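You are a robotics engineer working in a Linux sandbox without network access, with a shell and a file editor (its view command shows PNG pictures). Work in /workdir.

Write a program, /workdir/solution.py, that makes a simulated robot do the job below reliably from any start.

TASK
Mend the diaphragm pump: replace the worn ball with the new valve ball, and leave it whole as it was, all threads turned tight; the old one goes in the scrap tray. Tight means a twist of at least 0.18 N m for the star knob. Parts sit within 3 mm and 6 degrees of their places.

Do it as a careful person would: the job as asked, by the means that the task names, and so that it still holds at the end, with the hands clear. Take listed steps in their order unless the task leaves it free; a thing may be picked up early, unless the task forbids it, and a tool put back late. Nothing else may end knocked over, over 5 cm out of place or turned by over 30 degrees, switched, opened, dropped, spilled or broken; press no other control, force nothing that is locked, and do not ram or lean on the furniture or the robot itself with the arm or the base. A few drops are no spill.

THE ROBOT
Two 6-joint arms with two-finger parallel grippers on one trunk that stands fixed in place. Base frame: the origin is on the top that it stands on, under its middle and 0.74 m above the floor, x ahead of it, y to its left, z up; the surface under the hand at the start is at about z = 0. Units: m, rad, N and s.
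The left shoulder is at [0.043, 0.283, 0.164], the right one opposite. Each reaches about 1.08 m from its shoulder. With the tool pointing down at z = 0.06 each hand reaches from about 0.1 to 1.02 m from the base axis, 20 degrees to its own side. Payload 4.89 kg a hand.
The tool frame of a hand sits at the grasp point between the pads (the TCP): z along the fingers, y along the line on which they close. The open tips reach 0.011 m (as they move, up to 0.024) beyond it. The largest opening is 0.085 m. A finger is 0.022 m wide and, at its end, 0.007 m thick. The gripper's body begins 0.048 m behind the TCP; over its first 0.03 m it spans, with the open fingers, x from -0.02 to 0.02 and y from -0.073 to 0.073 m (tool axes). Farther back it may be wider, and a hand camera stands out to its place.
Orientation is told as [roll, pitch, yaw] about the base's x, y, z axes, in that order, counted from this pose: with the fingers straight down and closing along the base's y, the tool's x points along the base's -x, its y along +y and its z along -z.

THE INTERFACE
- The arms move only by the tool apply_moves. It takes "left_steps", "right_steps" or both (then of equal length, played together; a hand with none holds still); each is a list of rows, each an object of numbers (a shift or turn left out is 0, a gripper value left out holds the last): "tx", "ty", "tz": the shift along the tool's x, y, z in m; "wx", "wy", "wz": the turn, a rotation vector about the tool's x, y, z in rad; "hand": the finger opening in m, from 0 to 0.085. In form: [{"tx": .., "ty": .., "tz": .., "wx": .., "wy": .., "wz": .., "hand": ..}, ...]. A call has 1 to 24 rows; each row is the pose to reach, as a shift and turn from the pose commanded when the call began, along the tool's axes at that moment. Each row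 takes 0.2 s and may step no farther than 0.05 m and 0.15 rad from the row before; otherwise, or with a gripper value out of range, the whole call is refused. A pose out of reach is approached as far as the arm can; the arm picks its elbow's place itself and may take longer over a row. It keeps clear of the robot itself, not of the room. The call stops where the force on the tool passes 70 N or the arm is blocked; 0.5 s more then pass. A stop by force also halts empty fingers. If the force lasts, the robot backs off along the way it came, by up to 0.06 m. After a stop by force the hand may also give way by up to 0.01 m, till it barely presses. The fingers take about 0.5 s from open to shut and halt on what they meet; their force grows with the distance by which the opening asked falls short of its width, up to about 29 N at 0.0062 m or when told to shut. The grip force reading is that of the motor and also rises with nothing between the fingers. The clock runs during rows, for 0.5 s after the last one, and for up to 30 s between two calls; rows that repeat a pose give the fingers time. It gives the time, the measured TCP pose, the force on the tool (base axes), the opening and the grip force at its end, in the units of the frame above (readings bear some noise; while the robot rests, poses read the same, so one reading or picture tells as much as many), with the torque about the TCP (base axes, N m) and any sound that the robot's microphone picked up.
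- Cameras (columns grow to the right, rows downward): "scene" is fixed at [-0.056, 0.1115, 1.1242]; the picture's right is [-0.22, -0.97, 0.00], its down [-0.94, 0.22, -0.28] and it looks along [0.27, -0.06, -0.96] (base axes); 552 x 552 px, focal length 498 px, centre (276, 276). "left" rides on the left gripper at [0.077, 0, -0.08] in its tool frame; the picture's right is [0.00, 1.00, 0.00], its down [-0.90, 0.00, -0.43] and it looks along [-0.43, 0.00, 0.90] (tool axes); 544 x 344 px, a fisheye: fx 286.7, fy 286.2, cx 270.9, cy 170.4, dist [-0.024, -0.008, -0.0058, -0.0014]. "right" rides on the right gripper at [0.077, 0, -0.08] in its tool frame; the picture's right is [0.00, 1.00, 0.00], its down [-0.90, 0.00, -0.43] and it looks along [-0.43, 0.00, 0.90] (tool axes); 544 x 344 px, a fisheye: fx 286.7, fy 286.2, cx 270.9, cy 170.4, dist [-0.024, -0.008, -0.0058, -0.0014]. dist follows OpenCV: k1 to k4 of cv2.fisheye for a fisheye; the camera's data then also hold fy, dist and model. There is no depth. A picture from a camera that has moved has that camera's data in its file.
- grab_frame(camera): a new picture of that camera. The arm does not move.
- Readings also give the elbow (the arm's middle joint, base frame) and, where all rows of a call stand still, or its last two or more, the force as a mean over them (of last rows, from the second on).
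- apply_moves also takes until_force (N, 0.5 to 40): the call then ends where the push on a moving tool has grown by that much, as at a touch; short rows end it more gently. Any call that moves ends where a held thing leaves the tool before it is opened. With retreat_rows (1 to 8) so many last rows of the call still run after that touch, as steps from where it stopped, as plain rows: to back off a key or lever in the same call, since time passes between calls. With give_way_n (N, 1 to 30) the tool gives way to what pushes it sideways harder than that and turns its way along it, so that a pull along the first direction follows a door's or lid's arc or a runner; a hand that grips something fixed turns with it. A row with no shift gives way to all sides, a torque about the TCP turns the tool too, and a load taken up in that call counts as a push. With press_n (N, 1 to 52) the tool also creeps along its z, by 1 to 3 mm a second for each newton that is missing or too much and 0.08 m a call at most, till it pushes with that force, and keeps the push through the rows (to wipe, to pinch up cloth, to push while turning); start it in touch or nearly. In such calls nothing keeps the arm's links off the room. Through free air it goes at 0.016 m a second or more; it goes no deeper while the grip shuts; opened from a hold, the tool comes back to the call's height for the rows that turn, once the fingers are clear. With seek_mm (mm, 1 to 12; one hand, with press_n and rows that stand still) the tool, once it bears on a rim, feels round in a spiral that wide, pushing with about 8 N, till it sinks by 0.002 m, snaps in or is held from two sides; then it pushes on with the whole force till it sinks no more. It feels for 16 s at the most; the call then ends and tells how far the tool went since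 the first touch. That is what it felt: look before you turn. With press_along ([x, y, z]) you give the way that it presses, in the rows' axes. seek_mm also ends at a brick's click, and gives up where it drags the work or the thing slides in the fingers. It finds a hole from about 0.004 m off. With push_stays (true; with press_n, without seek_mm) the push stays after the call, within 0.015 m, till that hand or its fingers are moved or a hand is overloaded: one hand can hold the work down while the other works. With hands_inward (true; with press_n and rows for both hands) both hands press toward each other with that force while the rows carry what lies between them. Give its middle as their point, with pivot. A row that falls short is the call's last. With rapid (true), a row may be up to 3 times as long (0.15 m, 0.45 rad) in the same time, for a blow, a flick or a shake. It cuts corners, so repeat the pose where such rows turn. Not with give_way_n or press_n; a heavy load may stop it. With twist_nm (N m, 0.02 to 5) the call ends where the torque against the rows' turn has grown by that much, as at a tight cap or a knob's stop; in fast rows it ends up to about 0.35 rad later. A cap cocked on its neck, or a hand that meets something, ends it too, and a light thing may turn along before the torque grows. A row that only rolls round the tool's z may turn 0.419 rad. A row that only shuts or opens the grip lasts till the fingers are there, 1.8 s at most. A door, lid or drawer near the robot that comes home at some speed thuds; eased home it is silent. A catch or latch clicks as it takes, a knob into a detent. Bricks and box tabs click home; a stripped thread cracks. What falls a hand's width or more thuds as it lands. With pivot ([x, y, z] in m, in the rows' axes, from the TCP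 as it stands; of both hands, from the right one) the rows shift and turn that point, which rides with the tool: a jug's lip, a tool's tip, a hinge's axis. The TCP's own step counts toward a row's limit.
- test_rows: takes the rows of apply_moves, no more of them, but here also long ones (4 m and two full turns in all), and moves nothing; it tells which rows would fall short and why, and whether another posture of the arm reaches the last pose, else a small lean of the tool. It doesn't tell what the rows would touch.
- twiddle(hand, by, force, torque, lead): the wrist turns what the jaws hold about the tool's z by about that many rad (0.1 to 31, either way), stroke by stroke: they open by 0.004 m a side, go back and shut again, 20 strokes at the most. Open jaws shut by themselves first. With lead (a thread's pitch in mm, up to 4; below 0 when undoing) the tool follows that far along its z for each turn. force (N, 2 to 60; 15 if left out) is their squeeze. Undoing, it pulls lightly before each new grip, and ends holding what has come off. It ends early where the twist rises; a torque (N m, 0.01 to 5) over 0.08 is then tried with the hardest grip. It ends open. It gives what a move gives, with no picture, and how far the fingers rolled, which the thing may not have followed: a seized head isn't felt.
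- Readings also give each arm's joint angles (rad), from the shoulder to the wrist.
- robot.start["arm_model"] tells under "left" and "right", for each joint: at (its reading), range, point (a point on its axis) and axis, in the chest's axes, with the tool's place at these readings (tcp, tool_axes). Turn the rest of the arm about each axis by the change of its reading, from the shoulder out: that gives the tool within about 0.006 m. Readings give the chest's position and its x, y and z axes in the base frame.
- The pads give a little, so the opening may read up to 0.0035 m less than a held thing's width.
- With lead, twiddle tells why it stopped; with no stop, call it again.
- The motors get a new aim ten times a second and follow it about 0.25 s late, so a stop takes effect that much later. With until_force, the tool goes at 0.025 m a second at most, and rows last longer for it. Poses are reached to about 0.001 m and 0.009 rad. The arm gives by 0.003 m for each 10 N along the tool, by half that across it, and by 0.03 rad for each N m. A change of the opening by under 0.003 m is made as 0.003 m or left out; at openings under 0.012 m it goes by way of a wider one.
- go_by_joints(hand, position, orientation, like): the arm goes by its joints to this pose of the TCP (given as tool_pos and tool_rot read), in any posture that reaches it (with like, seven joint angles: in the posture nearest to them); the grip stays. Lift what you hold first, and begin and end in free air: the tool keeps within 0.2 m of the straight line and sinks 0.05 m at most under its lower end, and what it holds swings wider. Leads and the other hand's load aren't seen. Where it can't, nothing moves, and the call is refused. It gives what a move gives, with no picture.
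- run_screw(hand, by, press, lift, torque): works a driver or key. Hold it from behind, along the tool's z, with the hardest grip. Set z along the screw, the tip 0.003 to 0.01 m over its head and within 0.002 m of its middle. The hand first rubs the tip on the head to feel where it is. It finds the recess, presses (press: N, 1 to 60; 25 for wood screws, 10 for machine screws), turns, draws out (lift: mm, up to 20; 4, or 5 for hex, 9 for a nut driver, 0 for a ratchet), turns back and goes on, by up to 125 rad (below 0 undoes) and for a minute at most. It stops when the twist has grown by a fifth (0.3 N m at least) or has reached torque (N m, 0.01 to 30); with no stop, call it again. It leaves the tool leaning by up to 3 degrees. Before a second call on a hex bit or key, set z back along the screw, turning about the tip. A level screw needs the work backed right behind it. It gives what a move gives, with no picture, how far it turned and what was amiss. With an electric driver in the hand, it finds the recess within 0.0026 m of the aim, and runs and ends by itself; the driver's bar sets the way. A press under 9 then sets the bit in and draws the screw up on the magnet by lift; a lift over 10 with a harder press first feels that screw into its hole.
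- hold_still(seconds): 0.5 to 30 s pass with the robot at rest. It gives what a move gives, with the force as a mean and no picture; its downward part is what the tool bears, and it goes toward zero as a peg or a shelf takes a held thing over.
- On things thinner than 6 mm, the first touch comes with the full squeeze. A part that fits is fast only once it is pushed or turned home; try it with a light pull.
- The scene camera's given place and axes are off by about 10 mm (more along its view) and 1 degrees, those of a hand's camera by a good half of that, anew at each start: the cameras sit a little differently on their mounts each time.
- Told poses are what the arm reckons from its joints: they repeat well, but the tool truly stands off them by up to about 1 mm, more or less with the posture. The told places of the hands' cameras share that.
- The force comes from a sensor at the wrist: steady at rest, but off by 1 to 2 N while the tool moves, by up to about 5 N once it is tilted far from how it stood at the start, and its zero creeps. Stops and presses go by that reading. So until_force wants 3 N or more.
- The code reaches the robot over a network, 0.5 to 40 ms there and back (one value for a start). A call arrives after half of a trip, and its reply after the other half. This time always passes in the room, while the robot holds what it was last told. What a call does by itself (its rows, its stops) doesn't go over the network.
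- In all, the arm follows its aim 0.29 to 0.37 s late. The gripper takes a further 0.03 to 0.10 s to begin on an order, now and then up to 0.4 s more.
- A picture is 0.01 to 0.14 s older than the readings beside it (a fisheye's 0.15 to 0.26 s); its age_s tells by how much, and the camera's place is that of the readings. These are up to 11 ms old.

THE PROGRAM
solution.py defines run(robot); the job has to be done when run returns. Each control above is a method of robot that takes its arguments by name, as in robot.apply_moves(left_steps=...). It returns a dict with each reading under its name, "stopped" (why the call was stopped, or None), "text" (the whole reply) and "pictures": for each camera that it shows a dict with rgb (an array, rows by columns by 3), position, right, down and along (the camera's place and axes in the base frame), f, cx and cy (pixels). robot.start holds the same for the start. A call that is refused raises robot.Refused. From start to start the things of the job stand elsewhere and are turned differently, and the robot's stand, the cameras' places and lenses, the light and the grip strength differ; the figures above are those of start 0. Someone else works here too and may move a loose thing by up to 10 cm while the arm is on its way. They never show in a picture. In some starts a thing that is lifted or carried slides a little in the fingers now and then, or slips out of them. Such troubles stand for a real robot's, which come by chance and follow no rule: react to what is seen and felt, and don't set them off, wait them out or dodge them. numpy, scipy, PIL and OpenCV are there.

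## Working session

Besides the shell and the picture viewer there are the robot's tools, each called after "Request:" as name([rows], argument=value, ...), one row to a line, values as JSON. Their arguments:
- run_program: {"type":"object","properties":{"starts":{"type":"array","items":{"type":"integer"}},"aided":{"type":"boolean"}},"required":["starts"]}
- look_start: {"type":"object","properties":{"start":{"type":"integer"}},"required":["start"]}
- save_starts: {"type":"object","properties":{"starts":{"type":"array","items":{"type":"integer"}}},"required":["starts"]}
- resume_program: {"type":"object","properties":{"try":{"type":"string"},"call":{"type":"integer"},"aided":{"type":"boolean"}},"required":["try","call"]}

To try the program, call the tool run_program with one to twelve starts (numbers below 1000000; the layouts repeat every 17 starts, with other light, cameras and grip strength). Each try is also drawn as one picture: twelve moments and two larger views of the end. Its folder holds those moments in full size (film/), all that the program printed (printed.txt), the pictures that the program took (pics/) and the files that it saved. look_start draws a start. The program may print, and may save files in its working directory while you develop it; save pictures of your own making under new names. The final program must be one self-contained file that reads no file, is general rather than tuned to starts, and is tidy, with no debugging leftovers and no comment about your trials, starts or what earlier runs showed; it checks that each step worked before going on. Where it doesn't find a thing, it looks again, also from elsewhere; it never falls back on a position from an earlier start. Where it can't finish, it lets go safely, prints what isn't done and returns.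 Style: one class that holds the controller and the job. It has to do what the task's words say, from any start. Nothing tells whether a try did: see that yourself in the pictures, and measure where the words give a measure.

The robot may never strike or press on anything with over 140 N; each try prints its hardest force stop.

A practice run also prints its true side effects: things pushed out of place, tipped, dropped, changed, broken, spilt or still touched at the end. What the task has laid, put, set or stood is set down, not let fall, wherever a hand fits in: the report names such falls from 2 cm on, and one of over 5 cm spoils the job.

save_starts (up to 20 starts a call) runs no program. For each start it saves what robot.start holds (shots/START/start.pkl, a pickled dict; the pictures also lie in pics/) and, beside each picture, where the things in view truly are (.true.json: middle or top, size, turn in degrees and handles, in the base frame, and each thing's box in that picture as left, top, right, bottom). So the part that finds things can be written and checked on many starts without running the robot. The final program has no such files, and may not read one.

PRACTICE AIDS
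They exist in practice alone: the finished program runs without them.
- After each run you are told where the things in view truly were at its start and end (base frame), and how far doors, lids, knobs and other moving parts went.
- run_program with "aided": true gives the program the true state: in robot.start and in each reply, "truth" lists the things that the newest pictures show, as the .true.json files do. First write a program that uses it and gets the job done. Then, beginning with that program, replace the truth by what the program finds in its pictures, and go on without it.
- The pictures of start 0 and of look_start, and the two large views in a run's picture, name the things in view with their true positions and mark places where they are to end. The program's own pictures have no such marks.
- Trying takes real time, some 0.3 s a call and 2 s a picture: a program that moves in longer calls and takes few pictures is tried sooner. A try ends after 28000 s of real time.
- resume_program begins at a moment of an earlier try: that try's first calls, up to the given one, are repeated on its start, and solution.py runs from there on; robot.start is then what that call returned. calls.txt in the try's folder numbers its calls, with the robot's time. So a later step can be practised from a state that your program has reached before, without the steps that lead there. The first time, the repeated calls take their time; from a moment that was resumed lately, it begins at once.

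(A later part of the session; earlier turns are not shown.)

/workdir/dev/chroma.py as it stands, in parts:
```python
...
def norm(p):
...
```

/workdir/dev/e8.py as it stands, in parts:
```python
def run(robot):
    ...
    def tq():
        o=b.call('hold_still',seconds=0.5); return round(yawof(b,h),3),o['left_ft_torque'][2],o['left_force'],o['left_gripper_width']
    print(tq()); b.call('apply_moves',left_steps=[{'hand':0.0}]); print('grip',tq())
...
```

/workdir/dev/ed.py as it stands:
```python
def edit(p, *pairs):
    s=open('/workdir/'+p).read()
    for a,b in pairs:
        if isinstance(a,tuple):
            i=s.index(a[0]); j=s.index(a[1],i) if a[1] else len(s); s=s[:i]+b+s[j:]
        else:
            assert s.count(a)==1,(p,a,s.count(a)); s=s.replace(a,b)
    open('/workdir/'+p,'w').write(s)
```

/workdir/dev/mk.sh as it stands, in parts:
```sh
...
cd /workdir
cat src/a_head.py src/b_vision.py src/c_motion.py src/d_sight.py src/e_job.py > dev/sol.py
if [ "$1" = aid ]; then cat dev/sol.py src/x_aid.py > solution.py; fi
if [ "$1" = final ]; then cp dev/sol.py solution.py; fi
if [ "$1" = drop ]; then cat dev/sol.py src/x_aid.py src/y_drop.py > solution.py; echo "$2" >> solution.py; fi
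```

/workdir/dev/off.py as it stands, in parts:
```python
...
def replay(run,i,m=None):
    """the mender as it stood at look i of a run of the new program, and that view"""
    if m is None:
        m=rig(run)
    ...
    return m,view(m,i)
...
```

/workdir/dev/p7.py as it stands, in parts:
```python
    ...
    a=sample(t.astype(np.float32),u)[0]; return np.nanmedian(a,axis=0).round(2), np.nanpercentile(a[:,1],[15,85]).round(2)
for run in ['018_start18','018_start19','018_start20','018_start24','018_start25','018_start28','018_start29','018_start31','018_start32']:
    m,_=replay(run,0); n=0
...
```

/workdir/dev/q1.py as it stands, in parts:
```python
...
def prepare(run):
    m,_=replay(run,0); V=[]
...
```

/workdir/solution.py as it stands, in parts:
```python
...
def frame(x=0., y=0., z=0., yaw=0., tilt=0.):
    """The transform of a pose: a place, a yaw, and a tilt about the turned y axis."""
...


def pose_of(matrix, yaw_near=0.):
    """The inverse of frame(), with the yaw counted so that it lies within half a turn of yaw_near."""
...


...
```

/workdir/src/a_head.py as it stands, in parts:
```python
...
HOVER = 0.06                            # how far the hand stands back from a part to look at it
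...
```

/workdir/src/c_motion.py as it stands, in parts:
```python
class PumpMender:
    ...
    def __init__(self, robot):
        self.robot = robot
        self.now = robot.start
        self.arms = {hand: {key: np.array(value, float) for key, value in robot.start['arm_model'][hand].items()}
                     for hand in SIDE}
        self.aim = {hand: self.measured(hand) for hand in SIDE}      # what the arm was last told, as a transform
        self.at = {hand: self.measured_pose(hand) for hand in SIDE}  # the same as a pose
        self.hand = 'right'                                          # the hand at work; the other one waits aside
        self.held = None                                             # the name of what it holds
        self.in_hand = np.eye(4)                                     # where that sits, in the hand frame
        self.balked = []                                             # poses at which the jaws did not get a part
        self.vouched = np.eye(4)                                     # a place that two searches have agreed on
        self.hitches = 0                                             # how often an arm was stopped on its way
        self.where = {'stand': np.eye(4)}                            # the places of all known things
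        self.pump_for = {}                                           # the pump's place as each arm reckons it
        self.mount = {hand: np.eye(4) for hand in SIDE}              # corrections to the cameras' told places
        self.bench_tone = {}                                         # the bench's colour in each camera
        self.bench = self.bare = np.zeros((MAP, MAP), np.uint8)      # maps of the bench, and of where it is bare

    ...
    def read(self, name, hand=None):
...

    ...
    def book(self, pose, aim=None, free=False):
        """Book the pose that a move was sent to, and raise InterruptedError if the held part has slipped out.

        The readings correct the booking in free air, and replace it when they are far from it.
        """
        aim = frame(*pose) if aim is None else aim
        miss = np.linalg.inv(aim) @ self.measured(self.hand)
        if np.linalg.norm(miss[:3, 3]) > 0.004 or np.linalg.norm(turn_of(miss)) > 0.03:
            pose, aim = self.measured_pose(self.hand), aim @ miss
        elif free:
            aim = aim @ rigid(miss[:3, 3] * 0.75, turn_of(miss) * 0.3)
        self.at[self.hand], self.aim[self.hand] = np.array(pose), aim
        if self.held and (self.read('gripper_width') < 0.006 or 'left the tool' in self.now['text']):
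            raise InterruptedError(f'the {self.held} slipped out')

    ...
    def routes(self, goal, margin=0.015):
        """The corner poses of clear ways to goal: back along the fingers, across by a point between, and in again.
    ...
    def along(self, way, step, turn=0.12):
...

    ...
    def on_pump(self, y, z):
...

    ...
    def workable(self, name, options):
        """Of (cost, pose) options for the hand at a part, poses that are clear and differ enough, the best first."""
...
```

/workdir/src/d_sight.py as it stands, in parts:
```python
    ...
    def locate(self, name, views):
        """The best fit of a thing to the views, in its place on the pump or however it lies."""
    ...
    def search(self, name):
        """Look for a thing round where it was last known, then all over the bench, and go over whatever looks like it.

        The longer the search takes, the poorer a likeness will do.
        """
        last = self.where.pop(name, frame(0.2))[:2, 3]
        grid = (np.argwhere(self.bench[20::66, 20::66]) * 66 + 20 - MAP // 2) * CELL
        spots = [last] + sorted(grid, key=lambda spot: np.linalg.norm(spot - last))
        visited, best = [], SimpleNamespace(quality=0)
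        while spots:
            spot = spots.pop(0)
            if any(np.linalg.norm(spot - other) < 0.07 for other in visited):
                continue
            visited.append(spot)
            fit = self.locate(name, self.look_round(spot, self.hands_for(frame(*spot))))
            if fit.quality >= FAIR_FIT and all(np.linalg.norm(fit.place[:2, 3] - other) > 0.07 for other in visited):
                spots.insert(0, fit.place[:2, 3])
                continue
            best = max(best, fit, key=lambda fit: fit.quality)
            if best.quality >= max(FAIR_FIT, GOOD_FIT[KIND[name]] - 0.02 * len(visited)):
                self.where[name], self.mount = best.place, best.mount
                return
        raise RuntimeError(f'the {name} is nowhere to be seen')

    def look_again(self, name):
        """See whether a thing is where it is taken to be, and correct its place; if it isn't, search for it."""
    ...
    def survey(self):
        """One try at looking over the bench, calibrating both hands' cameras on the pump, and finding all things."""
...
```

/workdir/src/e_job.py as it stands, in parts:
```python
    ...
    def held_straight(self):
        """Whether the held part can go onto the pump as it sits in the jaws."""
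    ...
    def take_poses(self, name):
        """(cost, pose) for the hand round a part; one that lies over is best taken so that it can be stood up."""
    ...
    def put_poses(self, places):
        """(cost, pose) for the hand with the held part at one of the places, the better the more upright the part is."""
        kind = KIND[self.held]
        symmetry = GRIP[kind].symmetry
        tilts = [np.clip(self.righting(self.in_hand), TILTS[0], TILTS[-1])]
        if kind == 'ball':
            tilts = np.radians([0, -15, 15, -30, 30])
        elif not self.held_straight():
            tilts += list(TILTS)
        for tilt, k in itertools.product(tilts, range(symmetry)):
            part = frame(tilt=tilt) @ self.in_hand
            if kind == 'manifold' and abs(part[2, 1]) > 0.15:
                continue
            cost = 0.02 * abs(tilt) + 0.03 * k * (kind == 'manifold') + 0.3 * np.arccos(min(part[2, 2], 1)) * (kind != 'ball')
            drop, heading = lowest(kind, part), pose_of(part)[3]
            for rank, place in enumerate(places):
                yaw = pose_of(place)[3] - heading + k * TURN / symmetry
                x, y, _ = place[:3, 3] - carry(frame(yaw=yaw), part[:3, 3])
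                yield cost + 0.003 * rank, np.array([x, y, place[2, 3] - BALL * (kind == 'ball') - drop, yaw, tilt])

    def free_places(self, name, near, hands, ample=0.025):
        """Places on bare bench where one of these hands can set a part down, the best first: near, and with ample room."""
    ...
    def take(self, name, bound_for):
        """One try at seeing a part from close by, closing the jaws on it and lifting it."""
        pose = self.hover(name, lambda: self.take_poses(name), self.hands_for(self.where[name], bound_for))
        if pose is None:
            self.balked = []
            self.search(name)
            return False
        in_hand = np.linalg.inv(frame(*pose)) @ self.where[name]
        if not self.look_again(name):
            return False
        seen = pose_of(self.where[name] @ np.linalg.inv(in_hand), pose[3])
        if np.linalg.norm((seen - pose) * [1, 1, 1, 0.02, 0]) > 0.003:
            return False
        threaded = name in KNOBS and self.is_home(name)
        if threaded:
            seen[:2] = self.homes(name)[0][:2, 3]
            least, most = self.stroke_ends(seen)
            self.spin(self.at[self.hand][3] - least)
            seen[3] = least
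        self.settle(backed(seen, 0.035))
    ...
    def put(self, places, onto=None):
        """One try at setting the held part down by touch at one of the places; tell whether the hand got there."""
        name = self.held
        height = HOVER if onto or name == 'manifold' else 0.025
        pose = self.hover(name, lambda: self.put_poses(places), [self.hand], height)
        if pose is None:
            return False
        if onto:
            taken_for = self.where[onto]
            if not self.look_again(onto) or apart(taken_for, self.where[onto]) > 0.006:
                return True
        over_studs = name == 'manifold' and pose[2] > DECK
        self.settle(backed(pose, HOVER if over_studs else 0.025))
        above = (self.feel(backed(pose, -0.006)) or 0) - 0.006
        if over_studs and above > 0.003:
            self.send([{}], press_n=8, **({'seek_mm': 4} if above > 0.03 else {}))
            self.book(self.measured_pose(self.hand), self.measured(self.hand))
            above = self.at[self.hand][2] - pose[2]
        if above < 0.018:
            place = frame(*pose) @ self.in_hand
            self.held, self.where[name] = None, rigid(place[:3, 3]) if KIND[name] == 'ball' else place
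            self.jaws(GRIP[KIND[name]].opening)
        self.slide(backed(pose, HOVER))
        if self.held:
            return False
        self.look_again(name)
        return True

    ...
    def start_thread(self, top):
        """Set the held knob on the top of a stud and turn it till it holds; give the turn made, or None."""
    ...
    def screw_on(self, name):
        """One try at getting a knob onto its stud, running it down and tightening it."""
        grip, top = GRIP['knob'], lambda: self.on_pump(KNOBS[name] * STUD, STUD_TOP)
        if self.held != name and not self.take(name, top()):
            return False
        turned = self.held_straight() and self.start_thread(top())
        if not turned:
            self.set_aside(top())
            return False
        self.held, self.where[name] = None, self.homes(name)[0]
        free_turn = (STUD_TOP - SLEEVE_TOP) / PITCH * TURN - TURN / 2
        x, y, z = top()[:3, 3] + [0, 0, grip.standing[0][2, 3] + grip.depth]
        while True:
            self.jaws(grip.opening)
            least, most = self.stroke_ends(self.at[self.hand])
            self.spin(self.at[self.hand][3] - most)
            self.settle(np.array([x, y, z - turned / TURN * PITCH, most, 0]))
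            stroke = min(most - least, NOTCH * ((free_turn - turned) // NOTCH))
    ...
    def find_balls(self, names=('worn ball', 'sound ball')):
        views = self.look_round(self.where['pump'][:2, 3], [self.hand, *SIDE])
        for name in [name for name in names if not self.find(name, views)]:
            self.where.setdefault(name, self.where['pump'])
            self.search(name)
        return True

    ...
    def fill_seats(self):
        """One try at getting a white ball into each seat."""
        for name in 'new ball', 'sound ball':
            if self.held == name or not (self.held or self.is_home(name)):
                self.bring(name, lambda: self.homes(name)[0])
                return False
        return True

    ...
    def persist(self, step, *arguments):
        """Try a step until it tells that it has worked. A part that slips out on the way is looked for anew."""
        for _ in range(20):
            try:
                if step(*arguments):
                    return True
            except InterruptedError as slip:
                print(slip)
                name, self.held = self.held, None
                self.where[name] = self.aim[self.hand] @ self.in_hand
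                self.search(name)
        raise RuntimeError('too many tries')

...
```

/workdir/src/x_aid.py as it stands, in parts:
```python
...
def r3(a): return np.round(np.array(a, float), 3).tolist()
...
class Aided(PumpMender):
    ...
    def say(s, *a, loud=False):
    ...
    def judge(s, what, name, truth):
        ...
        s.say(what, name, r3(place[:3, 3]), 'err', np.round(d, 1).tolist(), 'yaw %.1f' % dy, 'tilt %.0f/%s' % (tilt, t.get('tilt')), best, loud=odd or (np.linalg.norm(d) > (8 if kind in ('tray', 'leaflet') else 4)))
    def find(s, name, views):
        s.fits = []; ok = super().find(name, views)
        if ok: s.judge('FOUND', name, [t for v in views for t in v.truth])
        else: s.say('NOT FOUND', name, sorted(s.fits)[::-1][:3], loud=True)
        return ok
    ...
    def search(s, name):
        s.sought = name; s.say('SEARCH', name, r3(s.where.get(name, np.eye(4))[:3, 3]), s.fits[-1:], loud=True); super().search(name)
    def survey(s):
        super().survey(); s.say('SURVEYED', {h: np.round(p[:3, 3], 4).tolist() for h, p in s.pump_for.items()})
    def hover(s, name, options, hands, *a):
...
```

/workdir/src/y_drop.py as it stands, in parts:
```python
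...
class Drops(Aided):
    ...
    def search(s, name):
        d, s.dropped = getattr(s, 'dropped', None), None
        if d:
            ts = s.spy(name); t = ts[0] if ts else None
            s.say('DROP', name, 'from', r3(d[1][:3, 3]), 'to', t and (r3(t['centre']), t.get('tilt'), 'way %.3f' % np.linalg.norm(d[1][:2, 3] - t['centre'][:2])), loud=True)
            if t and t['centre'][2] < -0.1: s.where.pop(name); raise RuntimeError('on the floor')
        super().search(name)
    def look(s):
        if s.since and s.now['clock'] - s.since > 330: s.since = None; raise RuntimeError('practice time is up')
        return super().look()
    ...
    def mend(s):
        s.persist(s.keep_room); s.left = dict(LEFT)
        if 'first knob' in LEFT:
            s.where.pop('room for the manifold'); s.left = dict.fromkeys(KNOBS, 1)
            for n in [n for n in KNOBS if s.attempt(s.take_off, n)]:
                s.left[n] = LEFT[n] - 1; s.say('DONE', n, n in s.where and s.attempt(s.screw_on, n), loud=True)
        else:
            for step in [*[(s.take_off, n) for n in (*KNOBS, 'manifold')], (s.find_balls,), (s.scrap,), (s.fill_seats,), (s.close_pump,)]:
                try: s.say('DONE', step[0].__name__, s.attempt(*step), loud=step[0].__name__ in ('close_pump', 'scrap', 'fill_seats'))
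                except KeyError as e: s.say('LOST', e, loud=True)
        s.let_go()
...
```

```bash
cd /workdir/dev; python3 - <<'EOF'
from ed import edit
edit('src/c_motion.py',("(self.read('gripper_width') < 0.006 or 'left the tool' in self.now['text'])","self.read('gripper_width') < 0.006"))
edit('src/d_sight.py',("last = self.where.pop(name, frame(0.2))[:2, 3]","last = self.where.get(name, frame(0.2))[:2, 3]"),
("""                self.pump_for = {}
                del self.where['manifold']
""","""                self.pump_for, self.where = {}, {'stand': self.where['stand']}
"""))
edit('src/e_job.py',
("""        if above < 0.018:
            place =""","""        straight = self.held_straight()
        if above < 0.018:
            place ="""),
("""        self.look_again(name)
        return True

    def set_aside""","""        if straight:
            self.look_again(name)
        else:
            self.search(name)
        return True

    def set_aside"""),
("""        turned = self.held_straight() and self.start_thread(top())
        if not turned:
            self.set_aside(top())
            return False
""","""        if not self.held_straight():
            self.set_aside(top())
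            return False
        turned = self.start_thread(top())
        if not turned:
            self.set_aside(top())
            if not self.held:
                self.search(name)
            return False
"""),
("""                self.where[name] = self.aim[self.hand] @ self.in_hand
""","""                self.where[name] = frame(*self.at[self.hand][:2])
"""),
("""        for name in [name for name in names if not self.find(name, views)]:
            self.where.setdefault(name, self.where['pump'])
""","""        for name in [name for name in names if not self.find(name, views)]:
"""),
)
edit('src/x_aid.py',("""        super().survey(); s.say('SURVEYED', {h: np.round(p[:3, 3], 4).tolist() for h, p in s.pump_for.items()})""",
"""        ok = super().survey(); s.say('SURVEYED', ok, {h: np.round(p[:3, 3], 4).tolist() for h, p in s.pump_for.items()}, loud=not ok); return ok"""),
("""s.fits[-1:], loud=True); super().search(name)""","""s.fits[-1:], loud=True); n = len(s.meta); s.fits = []; super().search(name)
        s.judge('FOUND after %d' % (len(s.meta) - n), name, [t for m in s.meta[n:] for t in m['truth']])"""),
("""    def find(s, name, views):""","""    def locate(s, name, views):
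        f = super().locate(name, views); s.say('LOCATE', name, len(views), '%.2f' % f.quality, None if f.place is None else r3(f.place[:3, 3])); return f
    def find(s, name, views):"""))
edit('src/y_drop.py',("s.since > 330","s.since > 500"),("s.where.pop(name); raise RuntimeError('on the floor')","s.where.pop(name, None); raise RuntimeError('on the floor')"))
EOF
./mk.sh drop "LEFT = {'first knob': 2, 'second knob': 2}; LEAST_Z = 0.1; LOUD = False"; python3 -m pyflakes ../solution.py 2>&1 | head; cat > t1.py <<'EOF'
from off import *
m,v=replay('018_start31',26)
m.hand='left'; m.at['left']=np.array([0.42,0.42,0.42,0,0]); m.now=m.S[26]['read']; m.now['left_gripper_width']=0.047
print(m.arms['left']['range'][0], m.arms['left']['point'][0])
for g in ([-0.25,0.3,0.25,-2,0],[-0.2,0.6,0.25,-3,0],[0.17,0.18,0.42,0,0],[0.42,0.42,0.42,0,0],[0.1,-0.15,0.25,0,0]):
    t=time.time(); w=next(m.routes(np.array(g,float)),None); print(g,None if w is None else np.round(w,2).tolist(),round(time.time()-t,1))
    if w: P=np.array([m.at['left']]+m.along(w,0.04)); print(' max step',np.linalg.norm(np.diff(P[:,:3],axis=0),axis=1).max(), 'end',P[-1])
m,V=__import__('q1').prepare('018_start31'); m.hand='left'
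for name in 'first knob','manifold','new ball':
    t=time.time(); F=m.free_places(name,m.on_pump(0.098,0),['left'],0.08); print(name,len(F),round(time.time()-t,2),[np.round(pose_of(f)[[0,1,3]],2).tolist() for f in F[:25:3]])
m.where['first knob']=frame(0.25,0.3,0.022,0.3,np.pi); t=time.time(); o=list(m.take_poses('first knob')); W=list(itertools.islice(m.workable('first knob',o),5)); print(len(o),np.round(W,3),time.time()-t)
m.in_hand=np.linalg.inv(frame(*W[0]))@m.where['first knob']; m.held='first knob'; m.now['left_gripper_width']=0.034
t=time.time(); o=list(m.put_poses(m.free_places('first knob',m.on_pump(0.098,0),['left'],0.08))); W=list(itertools.islice(m.workable('first knob',o),5)); print(len(o),np.round(W,3),time.time()-t)
print(frame(*W[0])@m.in_hand)
EOF
python3 t1.py
```

```text
python3.13: No module named pyflakes
[-2.9671  2.9671] [0.06 0.42 0.  ]
[-0.25, 0.3, 0.25, -2, 0] [[0.42, 0.42, 0.42, 0.0, 0.0], [-0.25, 0.3, 0.42, -2.0, 0.0], [-0.25, 0.3, 0.25, -2.0, 0.0], [-0.25, 0.3, 0.25, -2.0, 0.0], [-0.25, 0.3, 0.25, -2.0, 0.0]] 0.4
 max step 0.0398541628622769 end [-0.25  0.3   0.25 -2.    0.  ]
[-0.2, 0.6, 0.25, -3, 0] None 4.8
[0.17, 0.18, 0.42, 0, 0] [[0.42, 0.42, 0.42, 0.0, 0.0], [0.42, 0.42, 0.42, 0.0, 0.0], [0.42, 0.42, 0.42, 0.0, 0.0], [0.17, 0.18, 0.42, 0.0, 0.0], [0.17, 0.18, 0.42, 0.0, 0.0]] 0.1
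 max step 0.037889641914391266 end [0.17 0.18 0.42 0.   0.  ]
[0.42, 0.42, 0.42, 0, 0] [[0.42, 0.42, 0.42, 0.0, 0.0], [0.42, 0.42, 0.42, 0.0, 0.0], [0.42, 0.42, 0.42, 0.0, 0.0], [0.42, 0.42, 0.42, 0.0, 0.0], [0.42, 0.42, 0.42, 0.0, 0.0]] 0.0Traceback (most recent call last):
  File "/workdir/dev/t1.py", line 7, in <module>
    if w: P=np.array([m.at['left']]+m.along(w,0.04)); print(' max step',np.linalg.norm(np.diff(P[:,:3],axis=0),axis=1).max(), 'end',P[-1])
                                                                        ~~~~~~~~~~~~~~~~~~~~~~~~~~~~~~~~~~~~~~~~~~~~~~~~~~^^
    return umr_maximum(a, axis, None, out, keepdims, initial, where)
ValueError: zero-size array to reduction operation maximum which has no identity
```

```bash
cd /workdir/dev; sed -i 's/\[0.42,0.42,0.42,0,0\],\[0.1/[0.1/; s/\[-0.25,0.3,0.25,-2,0\],\[-0.2,0.6,0.25,-3,0\],\[0.17,0.18,0.42,0,0\],//' t1.py; python3 t1.py
```

```text
[-2.9671  2.9671] [0.06 0.42 0.  ]Traceback (most recent call last):
  File "/workdir/dev/t1.py", line 6, in <module>
    t=time.time(); w=next(m.routes(np.array(g,float)),None); print(g,None if w is None else np.round(w,2).tolist(),round(time.time()-t,1))
                     ~~~~^^^^^^^^^^^^^^^^^^^^^^^^^^^^^^^^^^
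  File "/workdir/dev/sol.py", line 520, in routes
    rise, descent = levels(start), levels(goal)
                                   ~~~~~~^^^^^^
  File "/workdir/dev/sol.py", line 507, in levels
    least = min(margin, gap(placed(spheres, [end]), obstacles) - 0.002)
                            ~~~~~~^^^^^^^^^^^^^^^^
  File "/workdir/dev/sol.py", line 210, in placed
    return np.concatenate([np.c_[carry(frame(*pose), spheres[:, :3]), spheres[:, 3]] for pose in poses])
                                       ~~~~~^^^^^^^
TypeError: iteration over a 0-d array
```

```bash
cd /workdir/dev; sed -i 's/^for g in .*/for g in ([0.1,-0.15,0.25,0,0],):/' t1.py; python3 t1.py
```

```text
[-2.9671  2.9671] [0.06 0.42 0.  ]
[0.1, -0.15, 0.25, 0, 0] [[0.42, 0.42, 0.42, 0.0, 0.0], [0.1, -0.15, 0.42, 0.0, 0.0], [0.1, -0.15, 0.25, 0.0, 0.0], [0.1, -0.15, 0.25, 0.0, 0.0], [0.1, -0.15, 0.25, 0.0, 0.0]] 0.2
 max step 0.03810123219169572 end [ 0.1  -0.15  0.25  0.    0.  ]
first knob 20 0.09 [[0.12, 0.11, 0.0], [0.0, 0.1, 0.0], [0.25, 0.13, 0.0], [0.25, 0.17, 0.0], [0.29, 0.04, 0.0], [0.32, 0.16, 0.0], [-0.22, 0.43, 0.0]]
manifold 18 0.16 [[0.27, 0.11, 0.0], [0.25, 0.07, 0.0], [0.24, -0.01, 0.0], [0.27, 0.11, 0.53], [0.27, 0.16, 0.53], [0.27, 0.19, -0.52]]
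new ball 21 0.06 [[0.12, 0.11, 0.0], [0.0, 0.1, 0.0], [0.24, 0.12, 0.0], [0.23, 0.04, 0.0], [0.29, 0.04, 0.0], [0.31, -0.02, 0.0], [-0.22, 0.37, 0.0]]
714 [[ 0.256  0.302  0.024  0.3    0.96 ]
 [ 0.263  0.296  0.024 -0.328  0.96 ]
 [ 0.258  0.311  0.024  0.928  0.96 ]
 [ 0.253  0.295  0.024 -0.957  0.96 ]
 [ 0.25   0.288  0.026  1.557 -0.785]] 0.37250781059265137
4400 [[ 0.253  0.128  0.023 -1.882 -0.611]
 [ 0.254  0.127  0.023 -2.511 -0.611]
 [ 0.254  0.126  0.023 -3.139 -0.611]
 [-0.002  0.1    0.023 -0.626 -0.611]
 [ 0.253  0.169  0.023  1.887 -0.611]] 0.3959925174713135
[[-0.      0.9518 -0.3066  0.252 ]
 [ 0.     -0.3066 -0.9518  0.126 ]
 [-1.     -0.      0.      0.017 ]
 [ 0.      0.      0.      1.    ]]
```

Request:
run_program(starts=[51,52,53,54,55,56,57,59,62,63,65,66], aided=true)

```text
start 51: the program ran to its end; ended at 1669 s after 989 calls; force stops 0; side effects: none; picture: runs/020_start51/film.png
truly, at the start (base frame, m): valve ball middle [0.023, -0.101, 0.013], turned 16.0 degrees; outlet manifold middle [0.165, 0.05, 0.149], turned -90.0 degrees; star knob middle [0.165, 0.147, 0.167], turned -90.0 degrees; star knob middle [0.165, -0.049, 0.167], turned -90.0 degrees; scrap tray top [0.26, -0.21, 0.004], turned -90.0 degrees; leaflet middle [0.478, -0.053, 0.133], turned -97.0 degrees
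truly, at the end (base frame, m): valve ball middle [0.023, -0.101, 0.013], turned 16.0 degrees; outlet manifold middle [0.165, 0.05, 0.149], turned -90.0 degrees; star knob middle [0.288, 0.254, 0.014], turned -56.0 degrees; star knob middle [0.165, -0.047, 0.167], turned 114.0 degrees; scrap tray top [0.263, -0.21, 0.004], turned -89.0 degrees
the first knob slipped out
END 1669 cpu 315

start 52: the program ran to its end; ended at 3039 s after 1065 calls; force stops 0; side effects: none; picture: runs/020_start52/film.png
truly, at the start (base frame, m): valve ball middle [0.255, 0.09, 0.013], turned -129.0 degrees; outlet manifold middle [0.165, 0.05, 0.149], turned -90.0 degrees; star knob middle [0.165, 0.147, 0.167], turned -90.0 degrees; star knob middle [0.165, -0.049, 0.167], turned -90.0 degrees; scrap tray top [0.26, -0.21, 0.004], turned -90.0 degrees; leaflet middle [0.402, 0.121, 0.133], turned -92.0 degrees
truly, at the end (base frame, m): valve ball middle [0.255, 0.09, 0.013], turned -129.0 degrees; outlet manifold middle [0.165, 0.05, 0.149], turned -90.0 degrees; star knob middle [0.193, 0.196, 0.011], turned 90.0 degrees; star knob middle [0.403, -0.19, 0.011], turned 156.0 degrees; scrap tray top [0.26, -0.21, 0.004], turned -90.0 degrees
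the second knob slipped out
END 3039 cpu 1684

start 53: the program ran to its end; ended at 1496 s after 989 calls; force stops 0; side effects: none; picture: runs/020_start53/film.png
truly, at the start (base frame, m): valve ball middle [0.071, -0.13, 0.013], turned -61.0 degrees; outlet manifold middle [0.165, 0.05, 0.149], turned -90.0 degrees; star knob middle [0.165, 0.147, 0.167], turned -90.0 degrees; star knob middle [0.165, -0.049, 0.167], turned -90.0 degrees; scrap tray top [0.26, -0.21, 0.004], turned -90.0 degrees; leaflet middle [0.517, 0.139, 0.133], turned -83.0 degrees
truly, at the end (base frame, m): valve ball middle [0.071, -0.13, 0.013], turned -61.0 degrees; outlet manifold middle [0.165, 0.05, 0.149], turned -90.0 degrees; star knob middle [0.165, 0.149, 0.167], turned 74.0 degrees; star knob middle [0.164, -0.048, 0.167], turned -175.0 degrees; scrap tray top [0.26, -0.21, 0.004], turned -90.0 degrees; leaflet middle [0.517, 0.139, 0.133], turned -83.0 degrees
END 1496 cpu 166

start 54: the program ran to its end; ended at 1041 s after 574 calls; force stops 0; side effects: dp knob0 on the floor; dp knob1 on the floor; picture: runs/020_start54/film.png
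truly, at the start (base frame, m): valve ball middle [0.277, -0.048, 0.013], turned 137.0 degrees; outlet manifold middle [0.135, -0.05, 0.149], turned 90.0 degrees; star knob middle [0.135, -0.147, 0.167], turned 90.0 degrees; star knob middle [0.135, 0.049, 0.167], turned 90.0 degrees; scrap tray top [0.04, 0.21, 0.004], turned 90.0 degrees
truly, at the end (base frame, m): valve ball middle [0.277, -0.048, 0.013], turned 137.0 degrees; outlet manifold middle [0.136, -0.05, 0.149], turned 90.0 degrees; star knob middle [0.743, -0.143, -0.727], turned 36.0 degrees; scrap tray top [0.04, 0.21, 0.004], turned 90.0 degrees
END 1041 cpu 111

start 55: the program ran to its end; ended at 1616 s after 993 calls; force stops 0; side effects: none; picture: runs/020_start55/film.png
truly, at the start (base frame, m): valve ball middle [0.051, -0.067, 0.013], turned -44.0 degrees; outlet manifold middle [0.165, 0.05, 0.149], turned -90.0 degrees; star knob middle [0.165, 0.147, 0.167], turned -90.0 degrees; star knob middle [0.165, -0.049, 0.167], turned -90.0 degrees; scrap tray top [0.227, -0.18, 0.004], turned 93.0 degrees; leaflet middle [0.487, -0.021, 0.133], turned -79.0 degrees
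truly, at the end (base frame, m): valve ball middle [0.051, -0.067, 0.013], turned -44.0 degrees; outlet manifold middle [0.165, 0.05, 0.149], turned -90.0 degrees; star knob middle [0.166, 0.148, 0.167], turned -32.0 degrees; star knob middle [0.165, -0.047, 0.167], turned 101.0 degrees; scrap tray top [0.227, -0.18, 0.004], turned 93.0 degrees
END 1616 cpu 254

start 56: the program ran to its end; ended at 4038 s after 1610 calls; force stops 0; side effects: none; picture: runs/020_start56/film.png
truly, at the start (base frame, m): valve ball middle [0.04, 0.095, 0.013], turned -82.0 degrees; outlet manifold middle [0.165, 0.05, 0.149], turned -90.0 degrees; star knob middle [0.165, 0.147, 0.167], turned -90.0 degrees; star knob middle [0.165, -0.049, 0.167], turned -90.0 degrees; scrap tray top [0.26, -0.21, 0.004], turned -90.0 degrees; leaflet middle [0.523, 0.042, 0.133], turned -79.0 degrees
truly, at the end (base frame, m): valve ball middle [0.04, 0.095, 0.013], turned -82.0 degrees; outlet manifold middle [0.165, 0.05, 0.149], turned -90.0 degrees; star knob middle [0.598, 0.42, 0.013], turned 36.0 degrees; star knob middle [0.288, 0.253, 0.011], turned -143.0 degrees; scrap tray top [0.26, -0.21, 0.004], turned -90.0 degrees
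END 4038 cpu 1592

start 57: the program ran to its end; ended at 1468 s after 988 calls; force stops 0; side effects: none; picture: runs/020_start57/film.png
truly, at the start (base frame, m): valve ball middle [0.047, -0.181, 0.013], turned 46.0 degrees; outlet manifold middle [0.165, 0.05, 0.149], turned -90.0 degrees; star knob middle [0.165, 0.147, 0.167], turned -90.0 degrees; star knob middle [0.165, -0.049, 0.167], turned -90.0 degrees; scrap tray top [0.26, -0.21, 0.004], turned -90.0 degrees; leaflet middle [0.522, 0.187, 0.133], turned -90.0 degrees
truly, at the end (base frame, m): valve ball middle [0.047, -0.181, 0.013], turned 46.0 degrees; outlet manifold middle [0.165, 0.05, 0.149], turned -90.0 degrees; star knob middle [0.166, 0.148, 0.167], turned 8.0 degrees; star knob middle [0.166, -0.048, 0.167], turned 45.0 degrees; scrap tray top [0.26, -0.21, 0.004], turned -90.0 degrees; leaflet middle [0.522, 0.187, 0.133], turned -90.0 degrees
END 1468 cpu 147

start 59: the program ran to its end; ended at 1353 s after 860 calls; force stops 1, the hardest at 76 N; side effects: none; picture: runs/020_start59/film.png
truly, at the start (base frame, m): valve ball middle [0.253, 0.045, 0.013], turned 154.0 degrees; outlet manifold middle [0.135, -0.05, 0.149], turned 90.0 degrees; star knob middle [0.135, -0.147, 0.167], turned 90.0 degrees; star knob middle [0.135, 0.049, 0.167], turned 90.0 degrees; scrap tray top [0.04, 0.21, 0.004], turned 90.0 degrees
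truly, at the end (base frame, m): valve ball middle [0.253, 0.045, 0.013], turned 154.0 degrees; outlet manifold middle [0.135, -0.05, 0.149], turned 91.0 degrees; star knob middle [0.135, -0.147, 0.167], turned 105.0 degrees; star knob middle [0.134, 0.048, 0.167], turned -152.0 degrees; scrap tray top [0.04, 0.21, 0.004], turned 90.0 degrees
solution.py:1034: RuntimeWarning: invalid value encountered in arccos
  cost = 0.02 * abs(tilt) + 0.03 * k * (kind == 'manifold') + 0.3 * np.arccos(min(part[2, 2], 1)) * (kind != 'ball')
END 1354 cpu 117

start 62: the program ran to its end; ended at 1194 s after 623 calls; force stops 0; side effects: none; picture: runs/020_start62/film.png
truly, at the start (base frame, m): valve ball middle [0.228, 0.175, 0.013], turned 155.0 degrees; outlet manifold middle [0.135, -0.05, 0.149], turned 90.0 degrees; star knob middle [0.135, -0.147, 0.167], turned 90.0 degrees; star knob middle [0.135, 0.049, 0.167], turned 90.0 degrees; scrap tray top [0.04, 0.21, 0.004], turned 90.0 degrees
truly, at the end (base frame, m): valve ball middle [0.228, 0.175, 0.013], turned 155.0 degrees; outlet manifold middle [0.135, -0.05, 0.149], turned 90.0 degrees; star knob middle [0.261, -0.358, 0.016], turned 18.0 degrees; star knob middle [-0.006, 0.065, 0.015], turned 81.0 degrees; scrap tray top [0.04, 0.211, 0.004], turned 90.0 degrees; leaflet middle [-0.201, -0.112, 0.133], turned 81.0 degrees; ball rest middle [0.16, 0.205, 0.006], turned 90.0 degrees; scrap tray middle [0.04, 0.211, 0.014], turned 90.0 degrees
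the second knob slipped out
olution.py", line 914, in look_round
    if any(self.travel(pose) for pose in itertools.islice(poses, 25)):
       ~~~^^^^^^^^^^^^^^^^^^^^^^^^^^^^^^^^^^^^^^^^^^^^^^^^^^^^^^^^^^^
  File "solution.py", line 914, in <genexpr>
    if any(self.travel(pose) for pose in itertools.islice(poses, 25)):
           ~~~~~~~~~~~^^^^^^
  File "solution.py", line 577, in travel
    return self.venture(self.along(way, 0.015 if self.held else 0.04))
           ~~~~~~~~~~~~^^^^^^^^^^^^^^^^^^^^^^^^^^^^^^^^^^^^^^^^^^^^^^^
  File "solution.py", line 1450, in venture
    return super().venture(poses)
           ~~~~~~~~~~~~~~~^^^^^^^
  File "solution.py", line 560, in venture
    if self.follow(poses):
       ~~~~~~~~~~~^^^^^^^
  File "solution.py", line 394, in follow
    stopped = self.send(lead_in + rows)
  File "solution.py", line 1455, in send
    if KIND[name] == 'knob':
       ~~~~^^^^^^
KeyError: None

END 1194 cpu 354

start 63: the program ran to its end; ended at 1486 s after 954 calls; force stops 0; side effects: none; picture: runs/020_start63/film.png
truly, at the start (base frame, m): valve ball middle [0.251, 0.079, 0.013], turned 27.0 degrees; outlet manifold middle [0.165, 0.05, 0.149], turned -90.0 degrees; star knob middle [0.165, 0.147, 0.167], turned -90.0 degrees; star knob middle [0.165, -0.049, 0.167], turned -90.0 degrees; scrap tray top [0.26, -0.21, 0.004], turned -90.0 degrees; leaflet middle [0.424, 0.146, 0.133], turned -78.0 degrees
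truly, at the end (base frame, m): valve ball middle [0.251, 0.079, 0.013], turned 27.0 degrees; outlet manifold middle [0.165, 0.05, 0.149], turned -89.0 degrees; star knob middle [0.164, 0.148, 0.167], turned -173.0 degrees; star knob middle [0.165, -0.049, 0.167], turned -73.0 degrees; scrap tray top [0.26, -0.21, 0.004], turned -90.0 degrees; leaflet middle [0.424, 0.146, 0.133], turned -78.0 degrees
the first knob slipped out
the first knob slipped out
END 1486 cpu 166

start 65: the simulator could not run this start; take another

start 66: the program ran to its end; ended at 1573 s after 1096 calls; force stops 0; side effects: none; picture: runs/020_start66/film.png
truly, at the start (base frame, m): valve ball middle [0.257, -0.148, 0.013], turned -97.0 degrees; outlet manifold middle [0.135, -0.05, 0.149], turned 90.0 degrees; star knob middle [0.135, -0.147, 0.167], turned 90.0 degrees; star knob middle [0.135, 0.049, 0.167], turned 90.0 degrees; scrap tray top [0.04, 0.21, 0.004], turned 90.0 degrees
truly, at the end (base frame, m): valve ball middle [0.257, -0.148, 0.013], turned -97.0 degrees; outlet manifold middle [0.135, -0.05, 0.149], turned 90.0 degrees; star knob middle [0.066, -0.188, 0.011], turned 166.0 degrees; star knob middle [0.136, 0.048, 0.167], turned 18.0 degrees; scrap tray top [0.04, 0.213, 0.004], turned 90.0 degrees
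END 1573 cpu 293
```

```bash
cd /workdir; cat > dev/sm.sh <<'EOF'
#!/bin/sh
# sm.sh rundir [t0 t1] : short story of a run
grep -E " (DROP|FAILED|DONE|STOP|FOUND after|NOT FOUND|THREAD None|BALKED)|HOVER.*None$|TAKE.*BALKED|PUT .* False" /workdir/runs/$1/log.txt | awk -v a=${2:-0} -v b=${3:-9999} '$1>a && $1<b' | grep -v "left the tool" | sed -E 's/ knob//; s/\[\([0-9.,() -]*\)\]$//; s/FOUND after/F/; s/ yaw [-0-9.]*//; s/, /,/g; s/0\.([0-9])/.\1/g' | cut -c1-${W:-125}
EOF
chmod +x dev/sm.sh; for s in 51 52 56 66; do echo == $s; dev/sm.sh 020_start$s | head -32; done
```

```text
== 51
 212.1 DROP first from [.209,.174,.188] to ([.215,.323,.011],180,'way .149')
 279.1 F 9 first [.214,.325,.022] err [-.2,2.3,.0] tilt 180/180 
 425.4 DROP second from [.271,-.044,.144] to ([.247,.014,.014],56,'way .063')
 477.8 F 6 second [.246,.024,.007] err [-.4,-1.4,2.6] tilt 58/56 
 51.7 STOP out of reach [.28,.281,.034,-1.517,-.12]
 541.0 F 3 first [.298,.254,.015] err [-1.0,-2.6,-2.2] tilt 90/90 
 607.3 F 3 first [.302,.258,.0] err [-.3,.7,.0] tilt 0/0 
 732.8 THREAD None
 748.4 DROP first from [.241,.191,.156] to ([.254,.206,.013],56,'way .020')
 789.4 F 6 first [.247,.198,.007] err [2.2,2.2,3.6] tilt 58/56 
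 817.3 F 3 first [.247,.198,.007] err [2.5,2.2,3.6] tilt 58/56 
 867.8 F 3 first [.297,.251,.0] err [-.2,1.3,.0] tilt 0/0 
 896.5 F 3 first [.25,.171,.007] err [-.0,2.5,2.6] tilt 58/56 
 984.7 F 6 first [.297,.253,.008] err [-2.2,2.0,3.4] tilt 55/50 
1046.2 FAILED screw_on ('first',) too many tries
1046.2 DONE first None
1093.0 F 3 second [.306,-.037,.007] err [1.2,-2.0,2.6] tilt 58/56 
114.5 F 3 second [.306,-.036,.0] err [.3,.1,.0] tilt 0/0 
1279.0 THREAD None
1294.6 DROP second from [.177,-.042,.185] to ([.196,-.224,.011],180,'way .183')
1337.0 F 6 second [.196,-.224,.022] err [-.3,.8,.0] tilt 180/180 
1364.3 F 3 second [.196,-.224,.022] err [-.3,.6,.0] tilt 180/180 
1423.7 F 3 second [.289,-.026,.022] err [1.3,-.7,.0] tilt 180/180 
1477.6 F 3 second [.304,.038,.015] err [-1.2,1.3,-1.2] tilt 90/90 
1554.0 F 3 second [.306,.0,.0] err [-.0,.3,.0] tilt 0/0 
1662.5 DONE second True
== 52
 226.3 DROP first from [.252,.217,.189] to ([.193,.196,.011],180,'way .062')
 241.6 F 3 first [.193,.195,.022] err [.5,-.2,.0] tilt 180/180 
 398.2 DROP second from [.235,-.109,.129] to ([.248,-.096,.014],56,'way .018')
 416.6 F 3 second [.257,-.091,.007] err [-2.2,-.3,2.6] tilt 58/56 
 423.2 HOVER first right held None None
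 503.5 F 3 first [.194,.195,.022] err [.6,-.0,.0] tilt 180/180 
 529.1 HOVER first right held None None
 596.1 F 3 first [.193,.195,.022] err [.5,-.1,.0] tilt 180/180 
 607.3 HOVER first right held None None
 665.7 F 3 first [.194,.195,.022] err [.6,.3,.0] tilt 180/180 
 676.3 HOVER first right held None None
 747.5 F 3 first [.193,.195,.022] err [.7,.2,.0] tilt 180/180 
 773.9 HOVER first right held None None
 834.5 F 3 first [.194,.195,.022] err [.9,.0,.0] tilt 180/180 
 861.8 HOVER first right held None None
 932.7 F 3 first [.193,.195,.022] err [.3,-.0,.0] tilt 180/180 
 96.2 HOVER first right held None None
1044.7 F 3 first [.193,.195,.022] err [.4,.2,.0] tilt 180/180 
1057.6 HOVER first right held None None
1121.5 F 3 first [.194,.195,.022] err [.6,-.1,.0] tilt 180/180 
1144.6 HOVER first right held None None
1211.3 F 3 first [.194,.195,.022] err [.8,-.0,.0] tilt 180/180 
1234.6 HOVER first right held None None
1301.8 F 3 first [.194,.195,.022] err [.7,.3,.0] tilt 180/180 
1327.8 HOVER first right held None None
1407.5 F 3 first [.194,.195,.022] err [.8,.4,.0] tilt 180/180 
1429.5 HOVER first right held None None
1502.7 F 3 first [.193,.195,.022] err [.4,.1,.0] tilt 180/180 
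1515.4 HOVER first right held None None
1609.3 F 3 first [.193,.195,.022] err [.4,.1,.0] tilt 180/180 
1637.9 HOVER first right held None None
1732.6 F 3 first [.193,.195,.022] err [.4,.0,.0] tilt 180/180 
== 56
 221.6 DROP first from [.227,.192,.189] to ([.518,.541,.011],0,'way .455')
 297.8 F 9 first [.519,.541,.0] err [.5,.9,.0] tilt 0/0 
 437.7 DROP second from [.272,-.043,.114] to ([.243,-.039,.017],159,'way .029')
 451.6 F 3 second [.244,-.039,.029] err [-.6,-.0,.3] tilt 173/159 
 613.6 THREAD None
 629.8 DROP first from [.485,.373,.128] to ([.598,.42,.013],56,'way .123')
 754.4 F 14 first [.242,-.039,.0] err [.5,-.4,-6.0] tilt 0/159 
 84.6 F 9 first [.241,-.04,.0] err [-1.1,-1.6,-6.0] tilt 0/159 
 859.6 HOVER first right held None None
 899.2 F 6 first [.243,-.04,.0] err [.4,-1.0,-6.0] tilt 0/159 
 916.9 HOVER first right held None None
 933.8 F 3 first [.243,-.039,.0] err [.9,-.2,-6.0] tilt 0/159 
1009.0 FAILED screw_on ('first',) practice time is up
1009.0 DONE first None
120.0 F 18 second [.149,.025,.025] err [-15.5,-225.7,14.8] tilt 90/180 
1231.5 HOVER second left held None None
1442.3 F 18 second [.149,.024,.025] err [-15.1,-225.2,14.8] tilt 90/180 
1464.0 HOVER second left held None None
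1677.6 F 18 second [.15,.015,.025] err [-149.5,-24.2,14.8] tilt 90/180 
1704.8 HOVER second left held None None
1942.4 F 18 second [.15,.02,.025] err [-149.5,-232.7,14.8] tilt 90/180 
1971.7 HOVER second left held None None
2417.8 F 33 second [.149,.02,.017] err [-15.4,-234.5,15.6] tilt 58/180 
2439.1 HOVER second left held None None
2925.5 F 38 second [.149,.02,.017] err [-15.3,-233.8,15.6] tilt 58/180 
2946.9 HOVER second left held None None
3147.7 F 15 second [.15,.015,.025] err [-149.8,-239.2,14.8] tilt 90/180 
3169.3 HOVER second left held None None
339.9 F 18 second [.148,.02,.025] err [-151.2,-23.7,14.8] tilt 90/180 
3416.4 HOVER second left held None None
3688.5 F 21 second [.15,.012,.025] err [-149.1,-243.6,14.8] tilt 90/180 
3719.9 HOVER second left held None None
== 66
 222.6 DROP first from [.068,.075,.174] to ([.056,.209,.018],56,'way .134')
 338.2 F 12 first [.067,.206,.011] err [-.7,1.2,2.6] tilt 58/56 
 479.1 DROP second from [.108,-.14,.189] to ([.135,-.149,.176],0,'way .028')
 508.6 F 6 second [.135,-.147,.163] err [-1.1,.8,-2.0] tilt 0/0 
 609.6 F 3 first [-.092,.146,.0] err [.0,1.4,.0] tilt 0/0 
 765.7 THREAD None
 788.1 DROP first from [.12,.049,.336] to ([-.165,.335,.011],180,'way .404')
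 818.5 F 6 first [-.165,.336,.022] err [-.4,.1,.0] tilt 180/180 
 846.0 F 3 first [-.165,.336,.022] err [-.4,.2,.0] tilt 180/180 
 894.6 F 3 first [-.104,.155,.0] err [.1,1.0,.0] tilt 0/0 
1012.6 DONE first True
1158.3 THREAD None
1175.6 DROP second from [.093,-.14,.185] to ([.066,-.188,.011],0,'way .055')
1207.8 F 6 second [.067,-.187,.0] err [-.2,1.5,.0] tilt 0/0 
1223.3 F 3 second [.066,-.187,.0] err [-1.1,1.7,.0] tilt 0/0 
1237.7 HOVER second left held None None
1279.0 F 3 second [.067,-.187,.0] err [-.3,1.8,.0] tilt 0/0 
1291.0 HOVER second left held None None
1318.8 F 3 second [.066,-.187,.0] err [-.9,1.5,.0] tilt 0/0 
1332.0 HOVER second left held None None
137.5 F 3 second [.067,-.187,.0] err [-.3,1.7,.0] tilt 0/0 
1381.9 HOVER second left held None None
1406.6 F 3 second [.067,-.187,.0] err [-.3,1.6,.0] tilt 0/0 
1417.5 HOVER second left held None None
1443.5 F 3 second [.066,-.187,.0] err [-.9,1.3,.0] tilt 0/0 
1456.4 HOVER second left held None None
1485.2 F 3 second [.067,-.187,.0] err [-.2,1.8,.0] tilt 0/0 
1496.0 HOVER second left held None None
1529.8 F 3 second [.067,-.187,.0] err [-.5,1.6,.0] tilt 0/0 
1542.3 HOVER second left held None None
1565.3 FAILED screw_on ('second',) practice time is up
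1565.3 DONE second None
```

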